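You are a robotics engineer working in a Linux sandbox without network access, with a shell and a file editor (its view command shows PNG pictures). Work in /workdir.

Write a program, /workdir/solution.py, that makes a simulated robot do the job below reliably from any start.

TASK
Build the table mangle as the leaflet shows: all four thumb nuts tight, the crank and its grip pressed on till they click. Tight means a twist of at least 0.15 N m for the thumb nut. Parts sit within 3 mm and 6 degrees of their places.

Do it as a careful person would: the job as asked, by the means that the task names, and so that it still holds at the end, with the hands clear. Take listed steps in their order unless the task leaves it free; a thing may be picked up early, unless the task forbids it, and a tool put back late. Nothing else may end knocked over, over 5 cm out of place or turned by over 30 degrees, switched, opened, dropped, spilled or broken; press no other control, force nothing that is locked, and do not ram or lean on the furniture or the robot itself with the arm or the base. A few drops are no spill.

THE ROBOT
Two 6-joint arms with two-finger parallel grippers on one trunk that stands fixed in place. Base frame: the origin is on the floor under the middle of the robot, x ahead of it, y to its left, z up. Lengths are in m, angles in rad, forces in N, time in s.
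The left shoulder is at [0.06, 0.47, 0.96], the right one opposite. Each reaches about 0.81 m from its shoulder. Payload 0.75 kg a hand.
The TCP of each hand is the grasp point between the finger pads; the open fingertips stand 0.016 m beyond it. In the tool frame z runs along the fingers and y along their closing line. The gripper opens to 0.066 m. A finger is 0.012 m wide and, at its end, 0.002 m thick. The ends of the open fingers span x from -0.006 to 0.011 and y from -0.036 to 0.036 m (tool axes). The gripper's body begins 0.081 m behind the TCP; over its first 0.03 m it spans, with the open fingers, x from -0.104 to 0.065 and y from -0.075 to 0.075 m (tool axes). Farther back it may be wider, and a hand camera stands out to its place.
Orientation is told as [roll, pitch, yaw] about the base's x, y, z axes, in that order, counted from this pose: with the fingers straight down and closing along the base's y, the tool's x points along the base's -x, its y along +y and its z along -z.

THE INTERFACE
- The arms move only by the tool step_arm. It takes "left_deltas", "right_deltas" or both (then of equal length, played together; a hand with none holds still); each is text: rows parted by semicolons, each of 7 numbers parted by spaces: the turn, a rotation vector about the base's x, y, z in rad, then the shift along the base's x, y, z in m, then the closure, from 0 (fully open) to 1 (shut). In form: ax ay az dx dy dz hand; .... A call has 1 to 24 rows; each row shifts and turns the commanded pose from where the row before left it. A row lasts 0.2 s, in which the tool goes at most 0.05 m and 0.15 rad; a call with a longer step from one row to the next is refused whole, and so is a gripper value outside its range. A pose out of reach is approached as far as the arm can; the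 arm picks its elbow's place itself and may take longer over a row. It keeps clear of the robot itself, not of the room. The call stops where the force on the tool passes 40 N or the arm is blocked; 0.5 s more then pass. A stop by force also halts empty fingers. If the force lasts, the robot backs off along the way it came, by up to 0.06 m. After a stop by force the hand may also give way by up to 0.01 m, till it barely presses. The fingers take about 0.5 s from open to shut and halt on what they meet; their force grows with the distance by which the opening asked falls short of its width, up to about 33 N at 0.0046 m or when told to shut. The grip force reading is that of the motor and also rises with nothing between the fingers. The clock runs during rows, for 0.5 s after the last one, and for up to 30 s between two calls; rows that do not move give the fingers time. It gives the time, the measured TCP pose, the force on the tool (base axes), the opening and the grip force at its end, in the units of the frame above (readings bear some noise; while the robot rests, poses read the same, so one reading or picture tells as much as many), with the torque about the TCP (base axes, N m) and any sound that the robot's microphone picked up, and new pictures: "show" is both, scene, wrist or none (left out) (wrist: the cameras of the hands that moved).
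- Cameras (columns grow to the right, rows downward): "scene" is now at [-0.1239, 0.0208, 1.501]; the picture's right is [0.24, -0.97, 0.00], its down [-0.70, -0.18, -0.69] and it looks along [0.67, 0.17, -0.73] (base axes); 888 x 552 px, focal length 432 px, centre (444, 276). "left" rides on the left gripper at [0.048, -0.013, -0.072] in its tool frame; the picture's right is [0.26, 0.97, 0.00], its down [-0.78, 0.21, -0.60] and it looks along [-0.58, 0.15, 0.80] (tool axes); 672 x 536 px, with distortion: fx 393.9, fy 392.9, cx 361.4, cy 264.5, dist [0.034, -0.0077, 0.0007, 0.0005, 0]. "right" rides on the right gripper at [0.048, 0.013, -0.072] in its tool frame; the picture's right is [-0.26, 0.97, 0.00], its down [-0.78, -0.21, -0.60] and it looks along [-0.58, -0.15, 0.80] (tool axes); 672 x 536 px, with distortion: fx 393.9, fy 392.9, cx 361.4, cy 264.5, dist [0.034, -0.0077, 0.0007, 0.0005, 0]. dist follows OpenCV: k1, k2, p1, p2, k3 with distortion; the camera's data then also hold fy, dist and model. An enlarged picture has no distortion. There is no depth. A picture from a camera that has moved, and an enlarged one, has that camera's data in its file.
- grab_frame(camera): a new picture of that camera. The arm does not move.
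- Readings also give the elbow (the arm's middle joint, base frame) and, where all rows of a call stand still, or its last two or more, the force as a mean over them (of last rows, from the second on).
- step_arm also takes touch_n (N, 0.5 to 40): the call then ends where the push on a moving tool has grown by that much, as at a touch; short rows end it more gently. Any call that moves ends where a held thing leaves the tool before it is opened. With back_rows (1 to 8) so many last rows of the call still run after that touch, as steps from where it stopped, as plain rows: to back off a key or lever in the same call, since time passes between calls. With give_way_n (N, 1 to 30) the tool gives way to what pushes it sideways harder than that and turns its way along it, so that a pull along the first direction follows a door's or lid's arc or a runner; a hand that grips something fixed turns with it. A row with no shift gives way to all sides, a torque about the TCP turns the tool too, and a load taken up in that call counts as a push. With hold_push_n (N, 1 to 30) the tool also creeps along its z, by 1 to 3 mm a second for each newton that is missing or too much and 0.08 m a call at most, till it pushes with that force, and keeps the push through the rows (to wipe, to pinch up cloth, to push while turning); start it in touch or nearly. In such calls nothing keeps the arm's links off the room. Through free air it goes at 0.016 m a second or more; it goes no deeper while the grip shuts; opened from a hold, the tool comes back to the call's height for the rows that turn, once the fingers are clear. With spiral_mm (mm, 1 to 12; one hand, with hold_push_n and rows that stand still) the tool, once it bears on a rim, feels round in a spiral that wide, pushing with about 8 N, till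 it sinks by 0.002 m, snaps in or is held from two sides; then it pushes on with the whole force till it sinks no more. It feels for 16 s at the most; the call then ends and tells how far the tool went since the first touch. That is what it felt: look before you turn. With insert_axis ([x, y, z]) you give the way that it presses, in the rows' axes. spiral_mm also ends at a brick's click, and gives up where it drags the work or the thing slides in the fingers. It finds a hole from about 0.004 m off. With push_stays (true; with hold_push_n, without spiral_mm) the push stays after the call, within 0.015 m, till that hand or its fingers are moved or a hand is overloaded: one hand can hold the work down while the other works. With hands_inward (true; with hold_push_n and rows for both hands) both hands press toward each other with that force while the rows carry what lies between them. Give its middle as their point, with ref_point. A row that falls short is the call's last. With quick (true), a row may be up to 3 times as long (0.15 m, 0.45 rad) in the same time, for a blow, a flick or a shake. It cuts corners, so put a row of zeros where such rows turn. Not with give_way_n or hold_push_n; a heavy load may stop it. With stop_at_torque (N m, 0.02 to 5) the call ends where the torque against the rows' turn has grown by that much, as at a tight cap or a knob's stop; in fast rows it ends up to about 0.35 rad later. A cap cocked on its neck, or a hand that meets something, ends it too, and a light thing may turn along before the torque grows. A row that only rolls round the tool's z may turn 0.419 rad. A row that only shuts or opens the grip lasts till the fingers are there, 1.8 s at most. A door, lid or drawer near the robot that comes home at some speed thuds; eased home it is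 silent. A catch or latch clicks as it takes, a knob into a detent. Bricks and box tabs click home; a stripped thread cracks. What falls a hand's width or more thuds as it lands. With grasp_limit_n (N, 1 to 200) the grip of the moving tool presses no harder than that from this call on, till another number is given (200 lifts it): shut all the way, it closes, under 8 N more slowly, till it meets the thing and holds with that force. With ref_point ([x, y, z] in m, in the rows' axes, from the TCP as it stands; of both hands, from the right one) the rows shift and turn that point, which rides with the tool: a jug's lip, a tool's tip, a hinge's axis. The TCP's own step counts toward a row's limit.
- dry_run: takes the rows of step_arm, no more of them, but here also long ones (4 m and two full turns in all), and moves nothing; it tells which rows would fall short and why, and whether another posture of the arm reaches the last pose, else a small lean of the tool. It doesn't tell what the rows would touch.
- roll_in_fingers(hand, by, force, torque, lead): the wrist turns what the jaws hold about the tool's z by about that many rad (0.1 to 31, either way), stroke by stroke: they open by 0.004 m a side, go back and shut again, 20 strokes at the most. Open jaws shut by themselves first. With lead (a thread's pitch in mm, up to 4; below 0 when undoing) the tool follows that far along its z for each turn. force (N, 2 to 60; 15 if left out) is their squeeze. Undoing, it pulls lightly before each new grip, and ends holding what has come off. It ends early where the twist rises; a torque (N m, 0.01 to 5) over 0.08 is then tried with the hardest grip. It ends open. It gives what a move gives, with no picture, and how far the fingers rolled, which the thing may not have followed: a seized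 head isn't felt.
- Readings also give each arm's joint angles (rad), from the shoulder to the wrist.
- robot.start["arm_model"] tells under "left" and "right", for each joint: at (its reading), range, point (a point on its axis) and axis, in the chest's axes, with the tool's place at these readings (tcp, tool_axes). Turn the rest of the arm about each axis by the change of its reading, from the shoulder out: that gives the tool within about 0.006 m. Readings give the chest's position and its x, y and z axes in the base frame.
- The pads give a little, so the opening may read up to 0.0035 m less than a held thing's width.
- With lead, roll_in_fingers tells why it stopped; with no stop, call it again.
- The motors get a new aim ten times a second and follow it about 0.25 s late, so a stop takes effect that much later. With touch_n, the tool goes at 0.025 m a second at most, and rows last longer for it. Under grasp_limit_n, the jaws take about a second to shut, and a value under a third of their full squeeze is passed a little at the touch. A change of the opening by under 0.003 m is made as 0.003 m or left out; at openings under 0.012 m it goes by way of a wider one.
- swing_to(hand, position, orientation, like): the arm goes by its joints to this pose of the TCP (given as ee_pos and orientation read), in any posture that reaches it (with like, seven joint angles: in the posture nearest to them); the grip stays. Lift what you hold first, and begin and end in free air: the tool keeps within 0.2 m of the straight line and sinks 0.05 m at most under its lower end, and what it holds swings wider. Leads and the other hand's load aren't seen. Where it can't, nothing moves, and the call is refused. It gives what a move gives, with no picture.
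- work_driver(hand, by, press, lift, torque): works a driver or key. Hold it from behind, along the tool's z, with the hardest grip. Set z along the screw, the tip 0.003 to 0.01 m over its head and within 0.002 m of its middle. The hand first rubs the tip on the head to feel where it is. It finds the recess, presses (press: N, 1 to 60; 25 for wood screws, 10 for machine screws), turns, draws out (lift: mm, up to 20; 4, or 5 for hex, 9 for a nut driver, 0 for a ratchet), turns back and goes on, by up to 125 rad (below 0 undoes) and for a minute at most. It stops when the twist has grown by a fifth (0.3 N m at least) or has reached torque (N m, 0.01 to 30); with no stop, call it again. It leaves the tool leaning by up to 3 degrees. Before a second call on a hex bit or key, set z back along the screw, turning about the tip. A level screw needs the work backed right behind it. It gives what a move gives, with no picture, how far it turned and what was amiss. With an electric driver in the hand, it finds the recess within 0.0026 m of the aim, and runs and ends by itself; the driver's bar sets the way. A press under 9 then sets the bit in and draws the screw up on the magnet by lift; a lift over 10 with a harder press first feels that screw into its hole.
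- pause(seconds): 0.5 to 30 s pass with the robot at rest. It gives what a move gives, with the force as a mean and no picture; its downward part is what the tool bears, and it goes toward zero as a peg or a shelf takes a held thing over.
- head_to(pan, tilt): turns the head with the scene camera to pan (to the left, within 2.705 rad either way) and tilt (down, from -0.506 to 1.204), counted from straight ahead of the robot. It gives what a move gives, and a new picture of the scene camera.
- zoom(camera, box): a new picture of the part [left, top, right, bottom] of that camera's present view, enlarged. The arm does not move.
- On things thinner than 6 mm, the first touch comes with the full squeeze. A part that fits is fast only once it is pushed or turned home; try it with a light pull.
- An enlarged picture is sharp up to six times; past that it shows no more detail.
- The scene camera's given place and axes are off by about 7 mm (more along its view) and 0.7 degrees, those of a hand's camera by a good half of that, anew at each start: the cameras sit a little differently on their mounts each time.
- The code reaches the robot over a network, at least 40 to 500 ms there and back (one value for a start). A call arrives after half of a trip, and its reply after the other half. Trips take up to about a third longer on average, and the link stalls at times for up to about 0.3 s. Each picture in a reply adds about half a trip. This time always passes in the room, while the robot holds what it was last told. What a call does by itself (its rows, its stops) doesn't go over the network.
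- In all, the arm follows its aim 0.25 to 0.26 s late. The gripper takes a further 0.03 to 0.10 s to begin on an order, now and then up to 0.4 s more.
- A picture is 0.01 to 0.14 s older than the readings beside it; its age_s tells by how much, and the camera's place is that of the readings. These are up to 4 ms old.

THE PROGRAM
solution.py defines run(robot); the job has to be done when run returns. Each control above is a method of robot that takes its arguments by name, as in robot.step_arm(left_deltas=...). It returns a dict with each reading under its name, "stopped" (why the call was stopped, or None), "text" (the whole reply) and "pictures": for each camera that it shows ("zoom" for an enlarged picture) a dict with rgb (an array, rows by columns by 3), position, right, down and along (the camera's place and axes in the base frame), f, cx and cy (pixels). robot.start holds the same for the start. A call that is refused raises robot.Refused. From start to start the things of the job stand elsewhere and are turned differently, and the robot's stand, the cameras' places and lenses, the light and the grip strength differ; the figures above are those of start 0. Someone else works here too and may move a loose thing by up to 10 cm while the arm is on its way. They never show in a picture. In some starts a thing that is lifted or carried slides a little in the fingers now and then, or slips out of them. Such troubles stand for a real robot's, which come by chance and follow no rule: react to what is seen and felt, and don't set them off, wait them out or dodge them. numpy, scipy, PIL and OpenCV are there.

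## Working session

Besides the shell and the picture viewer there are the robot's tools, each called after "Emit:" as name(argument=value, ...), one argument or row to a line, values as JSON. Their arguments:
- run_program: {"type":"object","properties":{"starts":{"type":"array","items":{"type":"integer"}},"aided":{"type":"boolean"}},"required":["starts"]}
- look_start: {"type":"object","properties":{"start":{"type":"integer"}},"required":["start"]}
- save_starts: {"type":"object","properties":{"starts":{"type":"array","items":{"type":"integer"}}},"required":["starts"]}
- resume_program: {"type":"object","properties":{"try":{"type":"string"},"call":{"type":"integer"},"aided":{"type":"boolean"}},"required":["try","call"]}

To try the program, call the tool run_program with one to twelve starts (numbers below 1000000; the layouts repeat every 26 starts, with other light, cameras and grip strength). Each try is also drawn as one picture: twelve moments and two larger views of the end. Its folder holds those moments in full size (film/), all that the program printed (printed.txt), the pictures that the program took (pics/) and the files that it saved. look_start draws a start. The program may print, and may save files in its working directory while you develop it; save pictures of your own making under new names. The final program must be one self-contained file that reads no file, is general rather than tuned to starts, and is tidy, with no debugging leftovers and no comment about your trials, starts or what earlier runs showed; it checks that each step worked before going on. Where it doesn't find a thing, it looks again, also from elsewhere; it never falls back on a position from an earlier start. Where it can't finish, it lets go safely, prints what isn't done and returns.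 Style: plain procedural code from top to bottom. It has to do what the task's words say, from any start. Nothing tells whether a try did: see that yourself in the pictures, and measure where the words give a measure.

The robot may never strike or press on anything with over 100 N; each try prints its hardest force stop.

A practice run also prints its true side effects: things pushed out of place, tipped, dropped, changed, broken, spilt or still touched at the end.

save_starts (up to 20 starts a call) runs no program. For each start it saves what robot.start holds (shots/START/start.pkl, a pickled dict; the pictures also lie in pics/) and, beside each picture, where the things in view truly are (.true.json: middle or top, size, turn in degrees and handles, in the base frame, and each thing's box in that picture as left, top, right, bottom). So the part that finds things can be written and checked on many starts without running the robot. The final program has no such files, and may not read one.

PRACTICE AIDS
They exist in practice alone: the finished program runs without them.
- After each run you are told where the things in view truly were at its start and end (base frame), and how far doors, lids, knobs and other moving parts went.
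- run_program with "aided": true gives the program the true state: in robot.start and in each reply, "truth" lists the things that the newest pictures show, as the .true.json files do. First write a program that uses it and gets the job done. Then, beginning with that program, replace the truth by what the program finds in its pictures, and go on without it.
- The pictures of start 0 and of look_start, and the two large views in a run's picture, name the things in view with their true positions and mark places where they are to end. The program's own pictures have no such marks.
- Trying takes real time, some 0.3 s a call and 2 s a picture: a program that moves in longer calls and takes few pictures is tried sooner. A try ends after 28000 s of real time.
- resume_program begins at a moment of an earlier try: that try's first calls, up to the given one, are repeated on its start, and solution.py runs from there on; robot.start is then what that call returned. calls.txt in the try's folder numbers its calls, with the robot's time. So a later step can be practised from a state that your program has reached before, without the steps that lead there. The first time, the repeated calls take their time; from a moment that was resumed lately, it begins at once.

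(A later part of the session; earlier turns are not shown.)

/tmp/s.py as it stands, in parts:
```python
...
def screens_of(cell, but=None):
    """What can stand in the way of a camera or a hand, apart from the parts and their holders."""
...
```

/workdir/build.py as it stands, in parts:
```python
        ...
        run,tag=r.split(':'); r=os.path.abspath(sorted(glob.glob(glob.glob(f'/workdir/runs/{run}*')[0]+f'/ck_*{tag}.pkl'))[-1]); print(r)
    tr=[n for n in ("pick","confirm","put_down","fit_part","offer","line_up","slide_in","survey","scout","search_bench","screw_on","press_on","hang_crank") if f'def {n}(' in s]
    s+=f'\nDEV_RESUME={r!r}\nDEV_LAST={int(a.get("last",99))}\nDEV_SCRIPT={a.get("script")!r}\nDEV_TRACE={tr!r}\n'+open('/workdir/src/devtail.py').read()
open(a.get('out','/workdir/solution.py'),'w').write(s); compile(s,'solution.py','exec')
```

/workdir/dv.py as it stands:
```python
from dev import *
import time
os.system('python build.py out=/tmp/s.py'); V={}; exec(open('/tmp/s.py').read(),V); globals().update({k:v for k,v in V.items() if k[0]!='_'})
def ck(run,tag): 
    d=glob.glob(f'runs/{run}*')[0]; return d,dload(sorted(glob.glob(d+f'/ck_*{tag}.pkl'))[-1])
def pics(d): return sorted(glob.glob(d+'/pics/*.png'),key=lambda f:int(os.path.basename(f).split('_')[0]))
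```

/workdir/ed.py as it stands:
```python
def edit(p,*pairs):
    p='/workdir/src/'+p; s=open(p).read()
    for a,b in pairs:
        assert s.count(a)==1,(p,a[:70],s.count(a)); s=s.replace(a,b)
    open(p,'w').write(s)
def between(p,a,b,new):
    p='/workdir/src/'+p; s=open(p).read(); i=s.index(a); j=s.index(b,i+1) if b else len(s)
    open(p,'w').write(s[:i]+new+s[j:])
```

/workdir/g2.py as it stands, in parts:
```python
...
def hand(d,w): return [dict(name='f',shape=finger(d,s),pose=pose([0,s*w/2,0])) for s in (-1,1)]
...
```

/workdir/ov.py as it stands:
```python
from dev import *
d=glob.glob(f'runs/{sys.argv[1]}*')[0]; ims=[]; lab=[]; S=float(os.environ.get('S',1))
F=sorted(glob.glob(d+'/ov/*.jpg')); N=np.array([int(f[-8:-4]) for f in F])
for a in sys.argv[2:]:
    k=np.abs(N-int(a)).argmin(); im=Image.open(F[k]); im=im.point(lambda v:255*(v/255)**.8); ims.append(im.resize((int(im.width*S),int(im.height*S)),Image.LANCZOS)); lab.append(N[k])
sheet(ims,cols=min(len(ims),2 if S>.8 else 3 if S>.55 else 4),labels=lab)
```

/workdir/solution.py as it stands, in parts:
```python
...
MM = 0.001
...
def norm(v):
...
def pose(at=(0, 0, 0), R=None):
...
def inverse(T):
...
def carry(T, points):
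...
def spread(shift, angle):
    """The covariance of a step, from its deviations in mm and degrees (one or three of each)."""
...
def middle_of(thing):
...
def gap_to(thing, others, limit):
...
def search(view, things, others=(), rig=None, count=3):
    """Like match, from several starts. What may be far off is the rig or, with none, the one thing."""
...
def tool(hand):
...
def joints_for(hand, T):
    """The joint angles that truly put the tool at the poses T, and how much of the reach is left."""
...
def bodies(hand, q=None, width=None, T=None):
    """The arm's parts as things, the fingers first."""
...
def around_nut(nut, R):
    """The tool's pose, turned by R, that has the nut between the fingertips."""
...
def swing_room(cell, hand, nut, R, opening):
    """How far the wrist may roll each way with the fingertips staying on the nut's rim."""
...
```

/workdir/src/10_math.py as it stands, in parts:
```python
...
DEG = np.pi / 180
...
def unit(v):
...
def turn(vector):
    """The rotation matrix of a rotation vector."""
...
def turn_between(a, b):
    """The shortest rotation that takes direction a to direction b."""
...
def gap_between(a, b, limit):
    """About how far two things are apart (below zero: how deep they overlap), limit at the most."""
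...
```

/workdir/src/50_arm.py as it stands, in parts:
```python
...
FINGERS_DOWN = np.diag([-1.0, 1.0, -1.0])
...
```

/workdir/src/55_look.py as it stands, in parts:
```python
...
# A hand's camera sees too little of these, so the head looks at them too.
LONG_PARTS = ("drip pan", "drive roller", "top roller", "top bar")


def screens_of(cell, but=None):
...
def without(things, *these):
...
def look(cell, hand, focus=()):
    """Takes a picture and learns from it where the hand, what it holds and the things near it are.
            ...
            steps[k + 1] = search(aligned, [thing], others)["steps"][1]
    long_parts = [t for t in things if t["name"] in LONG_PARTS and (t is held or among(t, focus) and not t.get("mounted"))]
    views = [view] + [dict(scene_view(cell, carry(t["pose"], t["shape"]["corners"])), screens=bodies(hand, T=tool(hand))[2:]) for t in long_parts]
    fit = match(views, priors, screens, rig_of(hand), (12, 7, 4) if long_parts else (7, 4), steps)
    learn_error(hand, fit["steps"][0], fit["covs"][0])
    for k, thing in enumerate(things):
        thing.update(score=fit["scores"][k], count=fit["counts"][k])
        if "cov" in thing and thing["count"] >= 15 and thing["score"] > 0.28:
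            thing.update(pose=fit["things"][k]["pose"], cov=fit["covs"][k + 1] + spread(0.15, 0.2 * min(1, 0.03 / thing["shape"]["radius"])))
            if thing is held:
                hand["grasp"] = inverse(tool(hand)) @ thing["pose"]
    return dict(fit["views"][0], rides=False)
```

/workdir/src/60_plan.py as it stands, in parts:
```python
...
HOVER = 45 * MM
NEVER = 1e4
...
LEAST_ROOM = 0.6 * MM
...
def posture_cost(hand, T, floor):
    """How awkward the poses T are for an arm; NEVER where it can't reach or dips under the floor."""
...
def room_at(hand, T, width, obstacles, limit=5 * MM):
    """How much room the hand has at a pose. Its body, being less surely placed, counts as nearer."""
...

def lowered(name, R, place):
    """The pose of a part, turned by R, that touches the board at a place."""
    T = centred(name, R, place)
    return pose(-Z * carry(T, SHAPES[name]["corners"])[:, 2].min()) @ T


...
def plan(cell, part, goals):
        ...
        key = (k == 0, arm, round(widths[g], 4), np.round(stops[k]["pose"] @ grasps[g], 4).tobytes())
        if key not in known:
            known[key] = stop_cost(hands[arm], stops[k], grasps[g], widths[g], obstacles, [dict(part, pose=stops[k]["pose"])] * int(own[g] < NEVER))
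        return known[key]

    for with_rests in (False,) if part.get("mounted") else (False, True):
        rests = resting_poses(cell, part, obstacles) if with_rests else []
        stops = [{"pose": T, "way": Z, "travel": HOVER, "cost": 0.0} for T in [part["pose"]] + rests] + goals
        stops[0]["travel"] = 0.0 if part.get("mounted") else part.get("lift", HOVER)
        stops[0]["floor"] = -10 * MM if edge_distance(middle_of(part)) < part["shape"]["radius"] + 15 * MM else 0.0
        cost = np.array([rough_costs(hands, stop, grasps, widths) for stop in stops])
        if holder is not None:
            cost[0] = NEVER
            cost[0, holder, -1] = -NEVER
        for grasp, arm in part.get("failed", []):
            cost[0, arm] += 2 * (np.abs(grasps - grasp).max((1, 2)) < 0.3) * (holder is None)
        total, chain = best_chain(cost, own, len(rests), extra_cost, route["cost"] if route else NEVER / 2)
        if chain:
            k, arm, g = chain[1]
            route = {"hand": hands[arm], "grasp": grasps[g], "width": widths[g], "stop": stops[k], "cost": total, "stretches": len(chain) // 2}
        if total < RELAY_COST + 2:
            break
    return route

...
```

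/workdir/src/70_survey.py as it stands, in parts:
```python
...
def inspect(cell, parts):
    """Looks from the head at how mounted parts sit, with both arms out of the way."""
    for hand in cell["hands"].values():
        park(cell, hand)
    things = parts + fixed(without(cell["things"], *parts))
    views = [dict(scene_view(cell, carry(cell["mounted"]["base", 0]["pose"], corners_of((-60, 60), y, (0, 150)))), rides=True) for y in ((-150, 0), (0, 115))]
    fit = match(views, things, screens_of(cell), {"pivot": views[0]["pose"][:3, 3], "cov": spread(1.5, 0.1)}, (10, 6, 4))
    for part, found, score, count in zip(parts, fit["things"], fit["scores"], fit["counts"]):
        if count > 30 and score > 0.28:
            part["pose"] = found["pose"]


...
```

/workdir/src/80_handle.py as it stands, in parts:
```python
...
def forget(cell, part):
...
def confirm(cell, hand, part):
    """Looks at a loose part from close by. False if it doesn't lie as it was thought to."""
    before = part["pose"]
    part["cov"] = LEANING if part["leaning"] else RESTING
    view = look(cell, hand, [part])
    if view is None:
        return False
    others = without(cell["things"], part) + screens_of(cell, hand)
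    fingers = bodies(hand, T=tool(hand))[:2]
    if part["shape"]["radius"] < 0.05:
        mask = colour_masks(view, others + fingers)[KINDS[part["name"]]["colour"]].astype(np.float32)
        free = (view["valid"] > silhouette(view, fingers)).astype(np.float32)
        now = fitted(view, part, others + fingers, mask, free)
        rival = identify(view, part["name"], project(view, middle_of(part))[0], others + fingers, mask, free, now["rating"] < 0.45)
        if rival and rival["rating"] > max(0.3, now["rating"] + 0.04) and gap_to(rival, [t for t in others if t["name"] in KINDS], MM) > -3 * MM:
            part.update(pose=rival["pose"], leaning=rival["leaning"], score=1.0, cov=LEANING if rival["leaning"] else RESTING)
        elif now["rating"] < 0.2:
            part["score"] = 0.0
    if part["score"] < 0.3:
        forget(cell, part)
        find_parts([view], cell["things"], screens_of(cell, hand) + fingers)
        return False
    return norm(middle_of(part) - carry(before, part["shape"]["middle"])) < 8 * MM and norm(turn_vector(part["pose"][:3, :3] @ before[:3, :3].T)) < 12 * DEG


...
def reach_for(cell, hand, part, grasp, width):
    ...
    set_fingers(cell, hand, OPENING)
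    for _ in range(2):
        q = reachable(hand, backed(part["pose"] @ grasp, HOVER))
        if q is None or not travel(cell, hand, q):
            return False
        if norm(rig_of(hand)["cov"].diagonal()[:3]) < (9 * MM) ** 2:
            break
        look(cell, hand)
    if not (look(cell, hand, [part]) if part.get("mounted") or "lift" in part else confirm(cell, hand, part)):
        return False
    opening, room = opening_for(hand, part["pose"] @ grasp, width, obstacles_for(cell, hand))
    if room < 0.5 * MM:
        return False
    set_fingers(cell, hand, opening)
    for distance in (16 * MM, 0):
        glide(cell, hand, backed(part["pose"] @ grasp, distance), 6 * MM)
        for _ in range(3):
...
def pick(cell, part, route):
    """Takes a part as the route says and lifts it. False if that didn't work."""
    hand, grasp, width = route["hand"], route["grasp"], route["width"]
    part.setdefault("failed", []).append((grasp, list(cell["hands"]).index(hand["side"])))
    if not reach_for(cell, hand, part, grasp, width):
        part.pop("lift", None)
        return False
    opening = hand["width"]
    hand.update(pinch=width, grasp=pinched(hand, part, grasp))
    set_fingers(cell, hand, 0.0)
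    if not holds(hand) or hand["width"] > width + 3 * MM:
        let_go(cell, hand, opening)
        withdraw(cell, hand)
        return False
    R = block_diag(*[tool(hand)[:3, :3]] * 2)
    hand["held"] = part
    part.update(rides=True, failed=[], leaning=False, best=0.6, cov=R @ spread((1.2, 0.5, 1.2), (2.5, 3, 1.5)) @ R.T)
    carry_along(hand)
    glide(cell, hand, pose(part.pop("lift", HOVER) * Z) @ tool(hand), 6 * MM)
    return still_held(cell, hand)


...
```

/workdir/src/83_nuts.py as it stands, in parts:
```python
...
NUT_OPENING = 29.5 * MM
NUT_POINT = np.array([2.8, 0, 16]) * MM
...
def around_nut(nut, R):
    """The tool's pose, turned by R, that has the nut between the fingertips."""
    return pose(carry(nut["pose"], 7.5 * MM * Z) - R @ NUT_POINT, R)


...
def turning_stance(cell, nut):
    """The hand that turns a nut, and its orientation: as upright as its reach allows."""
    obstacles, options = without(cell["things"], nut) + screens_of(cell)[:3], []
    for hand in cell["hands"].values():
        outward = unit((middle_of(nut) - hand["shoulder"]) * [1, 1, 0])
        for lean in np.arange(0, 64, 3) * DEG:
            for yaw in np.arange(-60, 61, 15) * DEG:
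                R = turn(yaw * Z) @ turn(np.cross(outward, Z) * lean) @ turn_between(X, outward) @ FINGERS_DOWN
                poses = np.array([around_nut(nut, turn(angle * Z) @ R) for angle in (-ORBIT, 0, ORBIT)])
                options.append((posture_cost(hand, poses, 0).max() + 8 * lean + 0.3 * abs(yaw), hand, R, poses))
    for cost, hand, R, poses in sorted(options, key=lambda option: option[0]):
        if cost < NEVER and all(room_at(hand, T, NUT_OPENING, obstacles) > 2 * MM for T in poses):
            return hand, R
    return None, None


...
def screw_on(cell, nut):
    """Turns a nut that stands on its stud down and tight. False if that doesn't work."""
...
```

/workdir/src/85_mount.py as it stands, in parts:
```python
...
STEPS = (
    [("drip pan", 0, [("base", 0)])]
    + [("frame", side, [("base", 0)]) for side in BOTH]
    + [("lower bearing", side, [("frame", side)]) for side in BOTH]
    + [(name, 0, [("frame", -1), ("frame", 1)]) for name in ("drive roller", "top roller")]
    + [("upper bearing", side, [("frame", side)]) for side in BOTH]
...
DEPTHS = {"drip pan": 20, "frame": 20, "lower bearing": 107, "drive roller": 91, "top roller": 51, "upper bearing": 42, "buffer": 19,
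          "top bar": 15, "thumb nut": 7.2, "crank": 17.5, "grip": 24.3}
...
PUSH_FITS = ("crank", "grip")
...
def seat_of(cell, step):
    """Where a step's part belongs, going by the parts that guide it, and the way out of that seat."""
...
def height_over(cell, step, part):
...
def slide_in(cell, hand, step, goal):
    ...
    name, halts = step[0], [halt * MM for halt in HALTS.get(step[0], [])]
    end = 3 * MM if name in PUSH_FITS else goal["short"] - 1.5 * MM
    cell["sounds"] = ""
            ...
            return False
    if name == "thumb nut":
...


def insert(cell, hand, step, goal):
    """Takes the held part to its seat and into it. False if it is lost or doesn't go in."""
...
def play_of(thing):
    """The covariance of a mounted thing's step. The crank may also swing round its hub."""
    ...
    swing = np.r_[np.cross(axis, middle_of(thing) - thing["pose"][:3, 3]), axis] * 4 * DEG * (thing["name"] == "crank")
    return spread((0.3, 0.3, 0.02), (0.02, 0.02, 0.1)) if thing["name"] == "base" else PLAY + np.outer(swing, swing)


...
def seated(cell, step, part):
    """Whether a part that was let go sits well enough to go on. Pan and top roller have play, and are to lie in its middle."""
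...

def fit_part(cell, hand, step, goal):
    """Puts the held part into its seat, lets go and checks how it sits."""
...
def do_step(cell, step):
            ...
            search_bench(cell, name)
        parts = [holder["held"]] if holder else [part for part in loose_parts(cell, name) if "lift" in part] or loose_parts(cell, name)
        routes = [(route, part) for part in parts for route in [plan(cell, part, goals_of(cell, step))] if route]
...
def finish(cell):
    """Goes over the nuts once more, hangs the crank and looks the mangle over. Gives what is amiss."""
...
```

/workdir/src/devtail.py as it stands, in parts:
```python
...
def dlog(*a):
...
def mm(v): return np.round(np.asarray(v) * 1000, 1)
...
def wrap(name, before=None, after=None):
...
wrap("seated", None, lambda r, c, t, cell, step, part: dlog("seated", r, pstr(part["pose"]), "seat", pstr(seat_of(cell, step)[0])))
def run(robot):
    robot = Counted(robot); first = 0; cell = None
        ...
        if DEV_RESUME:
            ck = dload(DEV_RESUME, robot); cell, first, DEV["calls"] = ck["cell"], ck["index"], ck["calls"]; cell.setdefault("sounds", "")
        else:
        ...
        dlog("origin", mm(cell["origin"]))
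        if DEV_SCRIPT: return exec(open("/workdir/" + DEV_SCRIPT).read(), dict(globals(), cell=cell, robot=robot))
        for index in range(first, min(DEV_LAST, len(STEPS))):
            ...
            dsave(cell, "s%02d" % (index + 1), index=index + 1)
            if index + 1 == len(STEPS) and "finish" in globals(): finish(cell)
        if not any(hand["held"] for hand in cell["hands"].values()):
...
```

```bash
cd /workdir && cat > /tmp/e3.py <<'EOF'
import sys; sys.path.insert(0,'/workdir')
from ed import *
edit('60_plan.py',('''        stops[0]["travel"] = 0.0 if part.get("mounted") else part.get("lift", HOVER)
''','''        stops[0]["travel"] = 0.0 if part.get("mounted") else lift_for(cell, part)
'''),
('cost[0, arm] += 2 * (np.abs','cost[0, arm] += 1.0 * (np.abs'),
('def lowered(','''def lift_for(cell, part):
    """How far a part has to be lifted to come free. Only on the base can it be between guides."""
    lift, others = HOVER, without(cell["things"], part)
    while np.all(np.abs(middle_of(part)[:2]) < [0.06, 0.113]) and gap_to(dict(part, pose=pose((lift - 12 * MM) * Z) @ part["pose"]), others, 3 * MM) < 3 * MM:
        lift += 10 * MM
    return lift


def lowered('''))
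edit('80_handle.py',('part.get("mounted") or "lift" in part else','part.get("mounted") or part.pop("astray", False) else'),
('''        part.pop("lift", None)
''',''),
('pose(part.pop("lift", HOVER) * Z)','pose(lift_for(cell, part) * Z)'))
edit('55_look.py',('''            thing.update(pose=fit["things"][k]["pose"], cov=fit["covs"][k + 1] + spread(0.15, 0.2 * min(1, 0.03 / thing["shape"]["radius"])))
''','''            drift = BASE_DRIFT if thing["name"] == "base" else spread(0.15, 0.2 * min(1, 0.03 / thing["shape"]["radius"]))
            thing.update(pose=fit["things"][k]["pose"], cov=fit["covs"][k + 1] + drift)
'''),
('''"top roller", "top bar")
''','''"top roller", "top bar")
BASE_DRIFT = spread((0.06, 0.06, 0.002), (0.002, 0.002, 0.02))
'''))
edit('70_survey.py',('''        if count > 30 and score > 0.28:
            part["pose"] = found["pose"]
''','''        if count > 30:
            part.update(pose=found["pose"] if score > 0.28 else part["pose"], score=max(score, part["score"]))
'''))
edit('85_mount.py',('end = 3 * MM if name in PUSH_FITS','end = MM if name in PUSH_FITS'),
('return spread((0.3, 0.3, 0.02), (0.02, 0.02, 0.1)) if thing["name"] == "base"','return 25 * BASE_DRIFT if thing["name"] == "base"'),
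('''    look(cell, hand, [part])
    if name in LONG_PARTS:
        inspect(cell, [part])
    part["mounted"] = seated(cell, step, part) and (name != "thumb nut" or screw_on(cell, part))
    if part["mounted"]:
        part["cov"] = play_of(part)
        cell["mounted"][step[:2]] = part
    else:
        part["lift"] = max(HOVER, (DEPTHS[name] + 15) * MM - height_over(cell, step, part))
    return part["mounted"]
''','''    if not find_in_seat(cell, hand, step, part) and name not in PUSH_FITS:
        forget(cell, part)
        return False
    part["mounted"] = seated(cell, step, part)
    if part["mounted"] and name == "thumb nut" and not screw_on(cell, part) and not screw_on(cell, part):
        part["mounted"] = height_over(cell, step, part) < 4.8 * MM
    if part["mounted"]:
        part["cov"] = play_of(part)
        cell["mounted"][step[:2]] = part
    part["astray"] = not part["mounted"]
    return part["mounted"]
'''),
('if "lift" in part] or','if part.get("astray")] or'),
('def fit_part(','''def find_in_seat(cell, hand, step, part):
    """Finds where on its way into the seat a part that was let go has stopped. False if the pictures don't show it there."""
    view, way = look(cell, hand, [part]), seat_of(cell, step)[1]
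    if view and part["score"] < 0.5:
        others = without(cell["things"], part) + bodies(hand, T=tool(hand))[:2]
        fits = [search(view, [dict(part, pose=pose(way * height * MM) @ part["pose"])], others) for height in np.arange(4, DEPTHS[step[0]] + 4, 4)]
        best = max(fits, key=lambda fit: fit["score"])
        if best["score"] > max(0.45, part["score"] + 0.15):
            part.update(pose=best["things"][0]["pose"], score=best["score"])
    if part["name"] in LONG_PARTS or view is None or part["score"] < 0.35:
        inspect(cell, [part])
    return part["score"] > 0.25


def fit_part('''))
edit('devtail.py',('cell.setdefault("sounds", "")','cell.setdefault("sounds", ""); cell["mounted"].setdefault(("base", 0), cell["things"][2])'),
('if index + 1 == len(STEPS) and "finish" in globals(): finish(cell)','if index + 1 == len(STEPS): print("AMISS", finish(cell))'),
('''def run(robot):''','''wrap("watch_nut", None, lambda r, c, t, cell, hand, nut: dlog("watch", r and mm(r), "in tool", mm(carry(inverse(tool(hand)) @ nut["pose"], 7.5 * MM * Z))))
wrap("wrench", None, lambda r, c, t, *a: dlog("wrench %.2f" % r))
wrap("orbit", None, lambda r, c, t, cell, hand, *a: dlog("orbit tw %.2f w %.1f" % (-hand["wrench"][3:] @ hand["read"][:3, 2], hand["width"] * 1000), np.round(hand["wrench"][:3])))
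wrap("turning_stance", None, lambda r, c, t, cell, nut: dlog("stance", r[0] and (r[0]["side"], round(np.degrees(np.arccos(-r[1][2, 2]))))))
wrap("push", None, lambda r, c, t, cell, hand, f, p: dlog("push %.0f" % norm(f), mm(tool(hand)[:3, 3]), np.round(hand["wrench"][:3]), cell["sounds"]))
wrap("slide_to", None, lambda r, c, t, cell, hand, step, goal, h: dlog("slide_to", mm(h), r, hand["held"] and mm((inverse(seat_of(cell, step)[0]) @ hand["held"]["pose"])[:3, 3])))
wrap("inspect", lambda cell, parts: [p["pose"] for p in parts], lambda r, c, t, cell, parts: [dlog("inspect", p["name"], "%.2f" % p["score"], mm(middle_of(p) - carry(T, p["shape"]["middle"])), "at", mm(middle_of(p))) for p, T in zip(parts, c)])
def run(robot):'''))
EOF
python /tmp/e3.py && sed -i 's/"screw_on","press_on","hang_crank")/"screw_on","press_on","hang_crank","set_aside","look_again","insert","reach_for")/' build.py && python build.py && python -m pyflakes solution.py 2>&1 | head; cat > w14.py <<'EOF'
from dv import *
d,c=ck('016_start4','s11'); cell=c['cell']; cell['mounted'][('base',0)]=cell['things'][2]
bar=[t for t in cell['things'] if t['name']=='top bar'][0]; bar['pose']=seat_of(cell,STEPS[11])[0]; bar['mounted']=True; cell['mounted'][('top bar',0)]=bar
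nuts=[t for t in cell['things'] if t['name']=='thumb nut']
sh={k:h['shoulder'].copy() for k,h in cell['hands'].items()}
for dx,dy in ((.05,0),(.15,0),(.15,-.05),(0,.15),(0,-.05),(.1,.1)):
    for k,h in cell['hands'].items(): h['shoulder']=sh[k]-[dx-.05,dy,0]
    out=[]
    for n,step in zip(nuts,STEPS[12:16]): n['pose']=seat_of(cell,step)[0]
    for n,step in zip(nuts,STEPS[12:16]):
        t=time.time(); hand,R=turning_stance(cell,n)
        out.append((hand and hand['side'],hand and round(np.degrees(np.arccos(-R[2,2]))),hand and round(swing_room(cell,hand,n,R),2),hand and round(joints_for(hand,around_nut(n,R))[1]*1000),round(time.time()-t,1)))
    print(dx,dy,out)
EOF
python w14.py
```

```text
python3.13: No module named pyflakes
0.05 0 [('left', 24, np.float64(0.55), 45, 0.1), ('left', 0, np.float64(0.8), 55, 0.1), ('left', 15, np.float64(0.8), 45, 0.1), ('left', 0, np.float64(0.8), 95, 0.1)]
0.15 0 [('left', 42, 0.25, 33, 0.1), ('left', 21, np.float64(0.65), 46, 0.1), ('left', 36, np.float64(0.35), 50, 0.1), ('left', 9, np.float64(0.8), 43, 0.1)]
0.15 -0.05 [(None, None, None, None, 0.1), ('left', 24, np.float64(0.55), 39, 0.1), ('left', 45, 0.25, 49, 0.1), ('left', 15, np.float64(0.8), 46, 0.1)]
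0 0.15 [('left', 0, np.float64(0.8), 78, 0.1), ('left', 0, np.float64(0.8), 142, 0.1), ('left', 0, np.float64(0.8), 115, 0.1), ('left', 0, np.float64(0.8), 185, 0.1)]
0 -0.05 [('left', 24, np.float64(0.55), 46, 0.1), ('left', 0, np.float64(0.8), 74, 0.1), ('left', 15, np.float64(0.8), 42, 0.1), ('left', 0, np.float64(0.8), 111, 0.1)]
0.1 0.1 [('left', 18, np.float64(0.75), 40, 0.1), ('left', 0, np.float64(0.8), 41, 0.1), ('left', 9, np.float64(0.8), 44, 0.1), ('left', 0, np.float64(0.8), 85, 0.1)]
```

```bash
cd /workdir && cat >> w14.py <<'EOF'
for k,h in cell['hands'].items(): h['shoulder']=sh[k]-[.1,-.05,0]
n=nuts[0]; obstacles=without(cell["things"], n) + screens_of(cell)[:3]
for hand in cell['hands'].values():
  print(hand['side'],hand['shoulder'],middle_of(n), mm(hand['error'][:3]))
  outward = unit((middle_of(n) - hand["shoulder"]) * [1, 1, 0])
  for lean in (42,48,54,60,66):
    for yaw in (-15,0,15):
      R = turn(yaw*DEG * Z) @ turn(np.cross(outward, Z) * lean*DEG) @ turn_between(X, outward) @ FINGERS_DOWN
      poses = np.array([around_nut(n, turn(angle * Z) @ R) for angle in (-ORBIT, 0, ORBIT)]); q,l=joints_for(hand,poses)
      if yaw==0: print(lean,yaw,mm(l),np.round(q[1]*100),posture_cost(hand,poses,0),[mm(room_at(hand,T,NUT_OPENING,obstacles)) for T in poses])
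EOF
python w14.py | tail -12
```

```text
left [-0.6  0.4  0.2] [ 0.  -0.1  0.2] [17.9 -1.  -3.9]
42 0 [-1.7  3.5 -6.8] [ 69. 106.  41.  -1.  89.  14.] [10000. 10000. 10000.] [np.float64(-1000.0), np.float64(3.4), np.float64(-1000.0)]
48 0 [16.1 22.2 10.4] [69. 92. 74. -3. 60. 15.] [2.9 1.9 4. ] [np.float64(1.7), np.float64(1.8), np.float64(1.1)]
54 0 [32.1 39.  25.7] [70. 86. 92. -7. 38. 19.] [1.1 1.  1.7] [np.float64(0.3), np.float64(-0.7), np.float64(-2.1)]
60 0 [46.  53.5 39. ] [ 70.  83. 104. -19.  18.  32.] [1.1 2.2 0.9] [np.float64(-1.9), np.float64(-2.4), np.float64(-4.5)]
66 0 [57.4 65.6 49.9] [  70.   82.  113. -177.    4.  189.] [    1.5 10000.      1.2] [np.float64(-6.3), np.float64(-1000.0), np.float64(-6.9)]
right [-0.6 -0.6  0.2] [ 0.  -0.1  0.2] [15.9 -6.4 -2.4]
42 0 [-12.9  -4.9 -12.5] [ 70. 118.  20.  -2. 101.  -3.] [10000. 10000. 10000.] [np.float64(-1000.0), np.float64(-1000.0), np.float64(-1000.0)]
48 0 [ 4.5 13.6  5. ] [70. 99. 62. -2. 67. -2.] [10000.      3.3 10000. ] [np.float64(3.4), np.float64(1.8), np.float64(1.6)]
54 0 [20.1 30.4 20.7] [70. 91. 83. -4. 43. -1.] [2.4 1.3 2.3] [np.float64(1.9), np.float64(-0.7), np.float64(0.2)]
60 0 [33.6 44.9 34.4] [70. 87. 97. -6. 23.  1.] [1.2 1.8 1.2] [np.float64(-1.4), np.float64(-3.3), np.float64(-0.4)]
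66 0 [44.8 57.  45.6] [ 70.  86. 107. -33.   4.  28.] [    1.2 10000.      1.3] [np.float64(-4.6), np.float64(-1000.0), np.float64(-0.7)]
```

```bash
cd /workdir && cat >> w14.py <<'EOF'
print('--')
for hand in cell['hands'].values():
  outward = unit((middle_of(n) - hand["shoulder"]) * [1, 1, 0])
  for lean in (42,48,54):
      R = turn(np.cross(outward, Z) * lean*DEG) @ turn_between(X, outward) @ FINGERS_DOWN; T=around_nut(n,R)
      print(lean,[(b['name'],o['name'],float(mm(gap_between(b,o,.006)))) for b in bodies(hand,joints_for(hand,T)[0],NUT_OPENING,T)[:5] for o in obstacles if gap_between(b,o,.006)<.006])
EOF
python w14.py | tail -6
```

```text
42 [('left finger', 'top bar', 3.5), ('right finger', 'top bar', 3.4), ('right finger', 'thumb nut', 3.6)]
48 [('left finger', 'top bar', 3.5), ('right finger', 'top bar', 3.6), ('right finger', 'thumb nut', 1.8)]
54 [('left finger', 'top bar', 1.1), ('right finger', 'top bar', 3.1), ('right finger', 'thumb nut', -0.7), ('palm', 'top bar', 5.8)]
42 [('left finger', 'top bar', 3.6), ('left finger', 'thumb nut', 3.6), ('right finger', 'top bar', 3.7)]
48 [('left finger', 'top bar', 3.5), ('left finger', 'thumb nut', 1.8), ('right finger', 'top bar', 3.3)]
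54 [('left finger', 'top bar', 3.3), ('left finger', 'thumb nut', -0.7), ('right finger', 'top bar', 3.4)]
```

```bash
cd /workdir && cat > /tmp/e4.py <<'EOF'
import sys; sys.path.insert(0,'/workdir')
from ed import *
edit('83_nuts.py',('''    """The tool's pose, turned by R, that has the nut between the fingertips."""
    return pose(carry(nut["pose"], 7.5 * MM * Z) - R @ NUT_POINT, R)''','''    """The tool's pose, turned by R, that has the nut between the fingertips. Leaning, they reach higher and farther."""
    return pose(carry(nut["pose"], (13.5 + 6 * R[2, 2]) * MM * Z) + 1.5 * MM * R[:, 2] * [1, 1, 0] - R @ NUT_POINT, R)'''),
('''    for cost, hand, R, poses in sorted(options, key=lambda option: option[0]):
        if cost < NEVER and all(room_at(hand, T, NUT_OPENING, obstacles) > 2 * MM for T in poses):
            return hand, R
''','''    for room in (2 * MM, LEAST_ROOM):
        for cost, hand, R, poses in sorted(options, key=lambda option: option[0]):
            if cost < NEVER and all(room_at(hand, T, NUT_OPENING, obstacles) > room for T in poses):
                return hand, R
'''))
EOF
python /tmp/e4.py; python w14.py | head -6; python build.py resume=016_start4:s11
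```

```text
0.05 0 [('left', 24, np.float64(0.55), 44, 0.1), ('left', 0, np.float64(0.8), 55, 0.1), ('left', 15, np.float64(0.8), 44, 0.1), ('left', 0, np.float64(0.8), 95, 0.1)]
0.15 0 [('left', 48, 0.25, 51, 0.1), ('left', 21, np.float64(0.65), 46, 0.1), ('left', 36, np.float64(0.35), 49, 0.1), ('left', 9, np.float64(0.8), 43, 0.1)]
0.15 -0.05 [('left', 51, 0.25, 29, 0.1), ('left', 24, np.float64(0.55), 38, 0.1), ('left', 45, np.float64(0.3), 48, 0.1), ('left', 15, np.float64(0.8), 45, 0.1)]
0 0.15 [('left', 0, np.float64(0.8), 78, 0.1), ('left', 0, np.float64(0.8), 142, 0.1), ('left', 0, np.float64(0.8), 115, 0.1), ('left', 0, np.float64(0.8), 185, 0.1)]
0 -0.05 [('left', 24, np.float64(0.55), 45, 0.1), ('left', 0, np.float64(0.8), 74, 0.1), ('left', 15, np.float64(0.8), 41, 0.1), ('left', 0, np.float64(0.8), 111, 0.1)]
0.1 0.1 [('left', 18, np.float64(0.75), 39, 0.1), ('left', 0, np.float64(0.8), 41, 0.1), ('left', 9, np.float64(0.8), 44, 0.1), ('left', 0, np.float64(0.8), 85, 0.1)]
/workdir/runs/016_start4/ck_0909_s11.pkl
```

Emit:
resume_program(
  try="016_start4",
  call=909,
)

```text
start 4: the program ran to its end; ended at 5388 s after 2808 calls; force stops 41, the hardest at 59 N; side effects: mangle grip is still touched; picture: runs/028_start4/film.png
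truly, at the start (base frame, m): drip pan middle [0.518, -0.075, 0.76], turned -90.0 degrees; side frame middle [0.513, 0.405, 0.829], turned -90.0 degrees; lower bearing middle [0.44, 0.431, 0.761], turned 107.0 degrees; upper bearing middle [0.343, 0.422, 0.766], turned 57.0 degrees; rubber buffer middle [0.426, -0.014, 0.759], turned 106.0 degrees; side frame middle [0.513, 0.48, 0.829], turned -90.0 degrees; lower bearing middle [0.285, 0.455, 0.761], turned -3.0 degrees; upper bearing middle [0.401, 0.495, 0.766], turned -171.0 degrees; rubber buffer middle [0.37, -0.204, 0.759], turned 8.0 degrees; drive roller middle [0.317, 0.14, 0.774], turned 0.0 degrees; top roller middle [0.387, 0.15, 0.774], turned 0.0 degrees; top bar middle [0.428, 0.33, 0.763], turned 0.0 degrees; thumb nut middle [0.404, -0.082, 0.757], turned -139.0 degrees; thumb nut middle [0.342, -0.091, 0.757], turned 160.0 degrees; thumb nut middle [0.31, -0.043, 0.757], turned 135.0 degrees; thumb nut middle [0.3, -0.179, 0.757], turned -92.0 degrees
truly, at the end (base frame, m): drip pan middle [0.514, 0.171, 0.776], turned -88.0 degrees; side frame middle [0.509, 0.269, 0.845], turned -88.0 degrees; lower bearing middle [0.517, 0.079, 0.813], turned -87.0 degrees; upper bearing middle [0.509, 0.269, 0.882], turned 93.0 degrees; rubber buffer middle [0.518, 0.08, 0.899], turned 93.0 degrees; side frame middle [0.517, 0.079, 0.845], turned -87.0 degrees; lower bearing middle [0.509, 0.269, 0.813], turned 92.0 degrees; upper bearing middle [0.518, 0.079, 0.883], turned -87.0 degrees; rubber buffer middle [0.509, 0.268, 0.898], turned -88.0 degrees; drive roller middle [0.514, 0.166, 0.826], turned -178.0 degrees; top roller middle [0.513, 0.176, 0.866], turned 3.0 degrees; top bar middle [0.512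, 0.174, 0.922], turned -87.0 degrees; thumb nut middle [0.541, 0.08, 0.924], turned -137.0 degrees; thumb nut middle [0.493, 0.078, 0.924], turned 155.0 degrees; thumb nut middle [0.533, 0.27, 0.924], turned 170.0 degrees; thumb nut middle [0.485, 0.268, 0.924], turned -14.0 degrees
Not done from 17 ('grip', 0)
```

```bash
cd /workdir; python st.py 028; python lg.py 028 909 1400 "STEP|watch|wrench|orbit|stance|slide_to|seated|inspect|STOP|screw_on|TEXT" | cut -c1-110 | head -120
```

```text
028_start4 pre s11@909 s12@985 s13@1233 s14@1372[STOP] s15@1515 s16@1666 s17@1711[STOP pressF slideF STOP pressF slideF STOP pressF slideF fitF STOP pressF slideF STOP pressF slideF STOP pressF slideF fitF pressF slideF pressF slideF STOP pressF slideF fitF pressF slideF STOP pressF slideF pressF slideF fitF STOP pressF slideF pressF slideF STOP pressF slideF fitF STOP pressF slideF STOP pressF slideF STOP pressF slideF fitF STOP pressF slideF STOP pressF slideF pressF slideF fitF STOP pressF slideF STOP pressF slideF STOP pressF slideF fitF STOP pressF slideF pressF slideF STOP pressF slideF fitF STOP pressF slideF STOP pressF slideF STOP pressF slideF fitF pressF slideF STOP pressF slideF STOP pressF slideF fitF STOP pressF slideF STOP pressF slideF STOP pressF slideF fitF STOP pressF slideF STOP pressF slideF STOP pressF slideF fitF pressF slideF STOP pressF slideF pressF slideF fitF STOP pressF slideF STOP pressF slideF pressF slideF fitF STOP pressF slideF STOP pressF slideF STOP pressF slideF fitF pressF slideF STOP pressF slideF STOP pressF slideF fitF pressF slideF pressF slideF pressF slideF fitF pressF slideF STOP pressF slideF STOP pressF slideF fitF] | 3717 5388  END real 9331 cpu 302
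 909 === STEP 11 ('top bar', 0) real 1 cpu 0
 971 slide_to 8.0 True [0.5 -0.5 4.9]
 975 slide_to -1.5 True [0.7 -1.3 1.7]
 985 inspect top bar 0.72 ~ at [0.8 -2.1 173.2]
 985 seated True [0.8 -2. 160.2] ~ seat [0.4 -1.2 159.2] ~
 985 === STEP 12 ('thumb nut', (-1, 1)) real 153 cpu 9
1039 slide_to 4.0 True [0.6 -0.4 5.9]
1040 orbit tw 0.02 w 20.2 [-5. 4. -2.]
1045 seated True [24.9 -96. 174.2] [0.1 -0.1 0.5] seat [24.7 -95.9 168.] [0.2 -0.1 0.5]
1045 stance ('left', 24)
1063 watch 6.2 in tool [2.8 0.4 16.2]
1071 watch 5.4 in tool [4.4 -0.9 15.7]
1081 watch 4.8 in tool [7.7 -0.2 19.1]
1095 watch 3.9 in tool [3.7 0.4 17.2]
1101 watch 3.0 in tool [4.2 -0.1 17.3]
1120 watch 2.3 in tool [5.7 1. 19.4]
1133 watch 1.5 in tool [4.6 0.2 18.3]
1153 watch 0.6 in tool [3.9 0.1 15.6]
1162 watch 0.5 in tool [3.4 0.4 16.4]
1166 orbit tw 0.11 w 20.9 [3. -4. 0]
1167 orbit tw 0.01 w 20.2 [-22. 17. -11.]
1168 orbit tw 0.14 w 20.2 [-12. 8. -9.]
1169 orbit tw 0.23 w 20.2 [-7. 5. -1.]
1172 wrench 0.13
1173 watch 0.3 in tool [0.5 -0.8 11.7]
1190 watch 0.7 in tool [6.9 0.4 20.2]
1194 orbit tw 0.36 w 20.9 [14. -12. 5.]
1195 orbit tw 0.12 w 20.9 [-18. 16. -11.]
1196 orbit tw 0.10 w 20.5 [8. -7. 0]
1197 orbit tw 0.09 w 20.2 [0 -1. 0]
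1200 wrench 0.20
1201 watch 0.3 in tool [2.7 0 13.6]
1213 watch 0.5 in tool [3.6 0 17.9]
1218 orbit tw 0.26 w 20.2 [1. -1. 0]
1219 orbit tw 0.28 w 20.9 [-13. 11. 0]
1222 wrench 0.23
1226 orbit tw 0.19 w 20.2 [1. -2. 0]
1227 orbit tw 0.26 w 20.2 [0 1. -4.]
1228 orbit tw 0.30 w 20.9 [3. -2. 0]
1231 wrench 0.25
1233 screw_on = True
1233 === STEP 13 ('thumb nut', (1, 1)) real 938 cpu 22
1267 slide_to 4.0 True [1.2 -0.1 6.]
1268 orbit tw -0.04 w 20.2 [-16. 6. -8.]
1273 seated True [24.6 93.3 174.8] ~ seat [24.5 93.5 167.2] ~
1273 stance ('left', 0)
1293 watch 5.1 in tool [1.2 0.3 15.6]
1303 watch 3.9 in tool [3. -0.1 18.5]
1311 watch 2.9 in tool [3.3 0.3 18.3]
1318 watch 1.5 in tool [1.8 -0.6 15.1]
1323 watch -0.3 in tool [2.8 -0.6 17.4]
1328 watch -1.4 in tool [4.3 1.1 17.6]
1336 orbit tw 0.22 w 20.9 [-4. 2. -1.]
1337 orbit tw 0.17 w 20.5 [6. -3. 0]
1338 orbit tw 0.16 w 20.2 [9. -5. 1.]
1339 orbit tw 0.29 w 20.2 [-7. 2. 0]
1342 wrench 0.16
1343 watch -1.5 in tool [4.2 -2.2 16.]
1351 watch -1.5 in tool [1. 0.1 15.6]
1356 orbit tw 0.36 w 20.5 [11. -6. 5.]
1357 orbit tw 0.20 w 20.9 [20. -10. 8.]
1358 orbit tw 0.12 w 20.9 [1. -1. -2.]
1359 orbit tw 0.12 w 20.2 [7. -4. -1.]
1362 wrench 0.22
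1366 orbit tw 0.41 w 20.2 [-16. 7. -4.]
1367 orbit tw 0.44 w 20.5 [15. -8. 3.]
1370 wrench 0.37
1372 screw_on = True
1372 === STEP 14 ('thumb nut', (-1, -1)) real 1402 cpu 30
1400 slide_to 4.0 True [-0.1 0.2 6.6]
```

View /workdir/runs/028_start4/film.png

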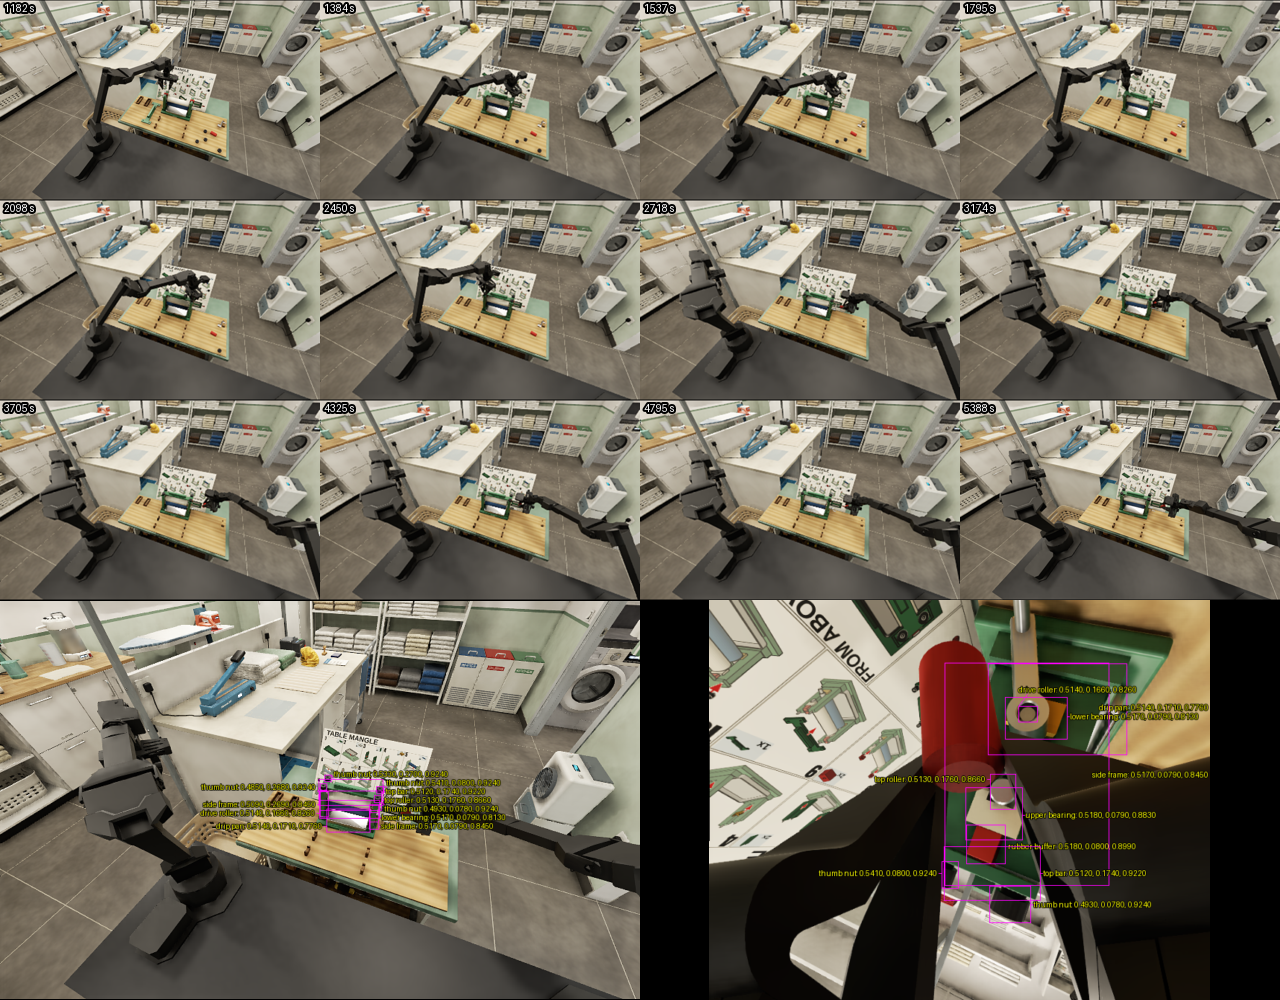

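```bash
cd /workdir && python lg.py 028 1666 1800 "STEP|slide_to|seated|STOP|TEXT|push|look|plan|press" | cut -c1-190 | head -90; grep "=== STEP" runs/028*/log.txt
```

```text
1666 === STEP 16 ('crank', 0) real 2641 cpu 48
1666 plan crank [-20.8 -306.9 10.9] [-11.1 -84.7 -11.4] right cost 8.6 n1 w22 z@pick [3. 4. -9.] z@stop [2. 5. -8.] goal
1671 look r [0.5 4.2 -2.1] [1.3 0.8 0.8] | crank 0.51/209 [-0.2 0.8 0] [0.2 -0.2 0.7]
1674 look r [-0.4 0.2 -0.7] ~ | crank 0.48/246 ~ ~
1680 look r [0.3 0.8 -0.5] ~ | crank 0.53/286 ~ [0 -0.3 -0.1]
1685 look r [0.4 -0.3 -1.] ~ | held 0.51/287 [0.9 0.1 0.4] [-0.5 -1. 0.3]
1685 plan crank [-19.9 -308.1 53.1] [-9.1 -84.3 -11.2] right cost 2.0 n1 w22 z@pick [3. 5. -9.] z@stop [2. 5. -8.] goal
1687 look r [0.6 -1. -0.4] [-0.4 0.3 0.6] | held 0.50/287 ~ [0.4 0 -0.1] | drive rol 0.48/117 ~ [0.3 0 0.1]
1689 look r [0.2 -0.4 0.2] ~ | held 0.49/286 [0.5 0.1 -0.6] [0 0.4 0.1] | drive rol 0.47/74 ~ ~
1691 look r ~ ~ | held 0.52/286 [0.2 0.1 -0.5] [0 0.3 -0.2] | drive rol 0.51/81 ~ ~
1693 look r [-0.4 0 -0.1] ~ | held 0.53/288 ~ ~ | drive rol 0.57/76 ~ ~
1696 look r [0 -0.4 -0.2] ~ | held 0.49/288 ~ ~ | drive rol 0.60/68 ~ ~
1696 slide_to 10.5 True [-0.1 -12. 0]
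1699 look r [0.3 -0.3 0.2] ~ | held 0.50/288 ~ ~ | drive rol 0.48/45 ~ ~
1699 slide_to 1.0 True [0 -2.6 0.3]
1700 push 3 [-3. -123.3 89.1] [3. -3. -7.]
1701 push 6 [-4.5 -120.7 90.1] [0 -6. -7.]
1702 push 9 [-4.8 -119.9 90.5] [2. -9. -9.]
1703 push 12 [-4.8 -119.2 90.6] [8. -7. -8.]
1704 push 15 [-4.7 -118.6 90.9] [-1. -19. -8.]
1705 TEXT step_arm heard: snap
1705 push 18 [-3.9 -116.9 92.2] [15. -5. -7.] snap
1706 press_on = True
1711 look r [0.5 -1.8 -0.1] ~ | crank 0.36/209 [-0.5 0.5 0.9] [0.1 -2. -0.1]
1711 seated True [0.2 -114.4 76.6] [0 -93. -0.2] seat [0.5 -114.9 76.4] ~
1711 === STEP 17 ('grip', 0) real 2779 cpu 58
1711 plan grip [-99. -266.8 11.1] [0.1 0.1 -17.1] right cost 1.1 n1 w22 z@pick [-1. 5. -8.] z@stop [3. 5. -8.] goal
1714 look r [-0.3 2.5 1.5] [0.9 -0.4 0.5] | grip 0.76/129 [-0.1 -1.1 -0.1] [0 0 -0.3]
1717 look r ~ ~ | grip 0.74/155 [0 -0.3 0] ~
1723 look r ~ ~ | grip 0.74/159 ~ ~
1726 look r [0 0.5 0.3] ~ | grip 0.72/187 ~ ~
1731 look r [0.1 -0.5 -0.2] ~ | held 0.43/157 [-0.4 0.7 0.5] [-0.2 0.8 0]
1731 plan grip [-101.1 -270. 52.7] [-0.8 0.8 -16.4] right cost 0.5 n1 w22 z@pick [-1. 5. -8.] z@stop [2. 5. -8.] goal
1733 look r [0.1 -1.3 -2.1] ~ | held 0.39/160 ~ ~ | crank 0.41/61 [-0.2 0 -1.1] [0 2.6 0]
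1735 look r [0.3 0.1 0.6] ~ | held 0.41/160 ~ ~ | crank 0.50/39 ~ ~
1737 look r [-0.3 0 0.3] ~ | held 0.59/164 [0.1 -0.9 -0.6] [0.2 -0.3 0.1] | crank 0.57/22 ~ ~
1743 look r [0.2 0.3 0.1] ~ | held 0.59/164 ~ ~ | crank 0.60/23 ~ ~
1746 look r ~ ~ | held 0.59/165 ~ ~ | crank 0.58/31 ~ ~
1749 look r [-0.3 -0.4 0.4] ~ | held 0.64/165 ~ ~ | crank 0.42/45 ~ ~
1752 look r [0 0 -0.3] ~ | held 0.57/163 ~ [0 -1.2 -0.3] | crank 0.41/50 ~ ~
1759 look r [-0.3 0.4 0.5] ~ | held 0.59/163 ~ [0.1 -0.3 -0.1] | crank 0.45/30 ~ ~
1765 look r ~ ~ | held 0.59/163 ~ ~ | crank 0.55/19 ~ ~
1771 look r ~ ~ | held 0.57/163 ~ ~ | crank 0.56/16 ~ ~
1774 look r [-0.1 -0.3 -0.4] ~ | held 0.61/166 ~ [0 -1.8 -0.3] | crank 0.20/48 ~ ~
1779 look r [0 -0.1 0.4] ~ | held 0.63/170 ~ ~ | crank 0.19/23 ~ ~
1782 look r [0.3 -0.2 -0.3] ~ | held 0.60/170 ~ ~ | crank 0.28/18 ~ ~
1782 slide_to 17.3 True [-2. -11.8 -1.9]
1785 look r ~ ~ | held 0.64/158 ~ ~ | crank 0.21/67 ~ ~
1785 slide_to 1.0 True [-10.1 -3.5 0.9]
1786 push 3 [44.7 -158.7 80.6] [-9. -8. -6.]
1787 push 6 [47.3 -157.9 86.4] [-20. -24. -4.]
1788 push 9 [47.8 -157.7 88.8] [-12. -20. -5.]
1789 push 12 [48.1 -157.5 89.3] [-11. -21. -6.]
1790 STOPPED step_arm stopped in row 3 (right hand): the force on the tool passed its limit at 40 N (the readings are from after the stop); the commanded pose is now the measured one
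1790 push 15 [48.8 -157.2 95.4] [-4. -3. 1.]
1791 press_on = False
1793 look r ~ ~ | held 0.68/164 [0.3 0 0] [-0.2 3.7 -0.1] | crank 0.31/58 ~ ~
1795 look r [-0.1 0 0.3] ~ | held 0.61/164 ~ [-0.1 0.3 -0.1] | crank 0.20/44 ~ ~
1797 look r ~ ~ | held 0.60/164 ~ ~ | crank 0.19/30 ~ ~
1800 look r [0.3 0.1 -0.3] ~ | held 0.60/164 ~ ~ | crank 0.14/10 ~ ~
1800 slide_to 17.3 True [2.1 -14.7 -2.5]
 909    0  === STEP 11 ('top bar', 0) real 1 cpu 0
 985 1266  === STEP 12 ('thumb nut', (-1, 1)) real 153 cpu 9
1233 1745  === STEP 13 ('thumb nut', (1, 1)) real 938 cpu 22
1372 2008  === STEP 14 ('thumb nut', (-1, -1)) real 1402 cpu 30
1515 2288  === STEP 15 ('thumb nut', (1, -1)) real 1942 cpu 38
1666 2603  === STEP 16 ('crank', 0) real 2641 cpu 48
1711 2671  === STEP 17 ('grip', 0) real 2779 cpu 58
```

```bash
cd /workdir && S=.62 python ov.py 028 1700 1711 1735 1742 1748 1765
```

```text
(no output)
```

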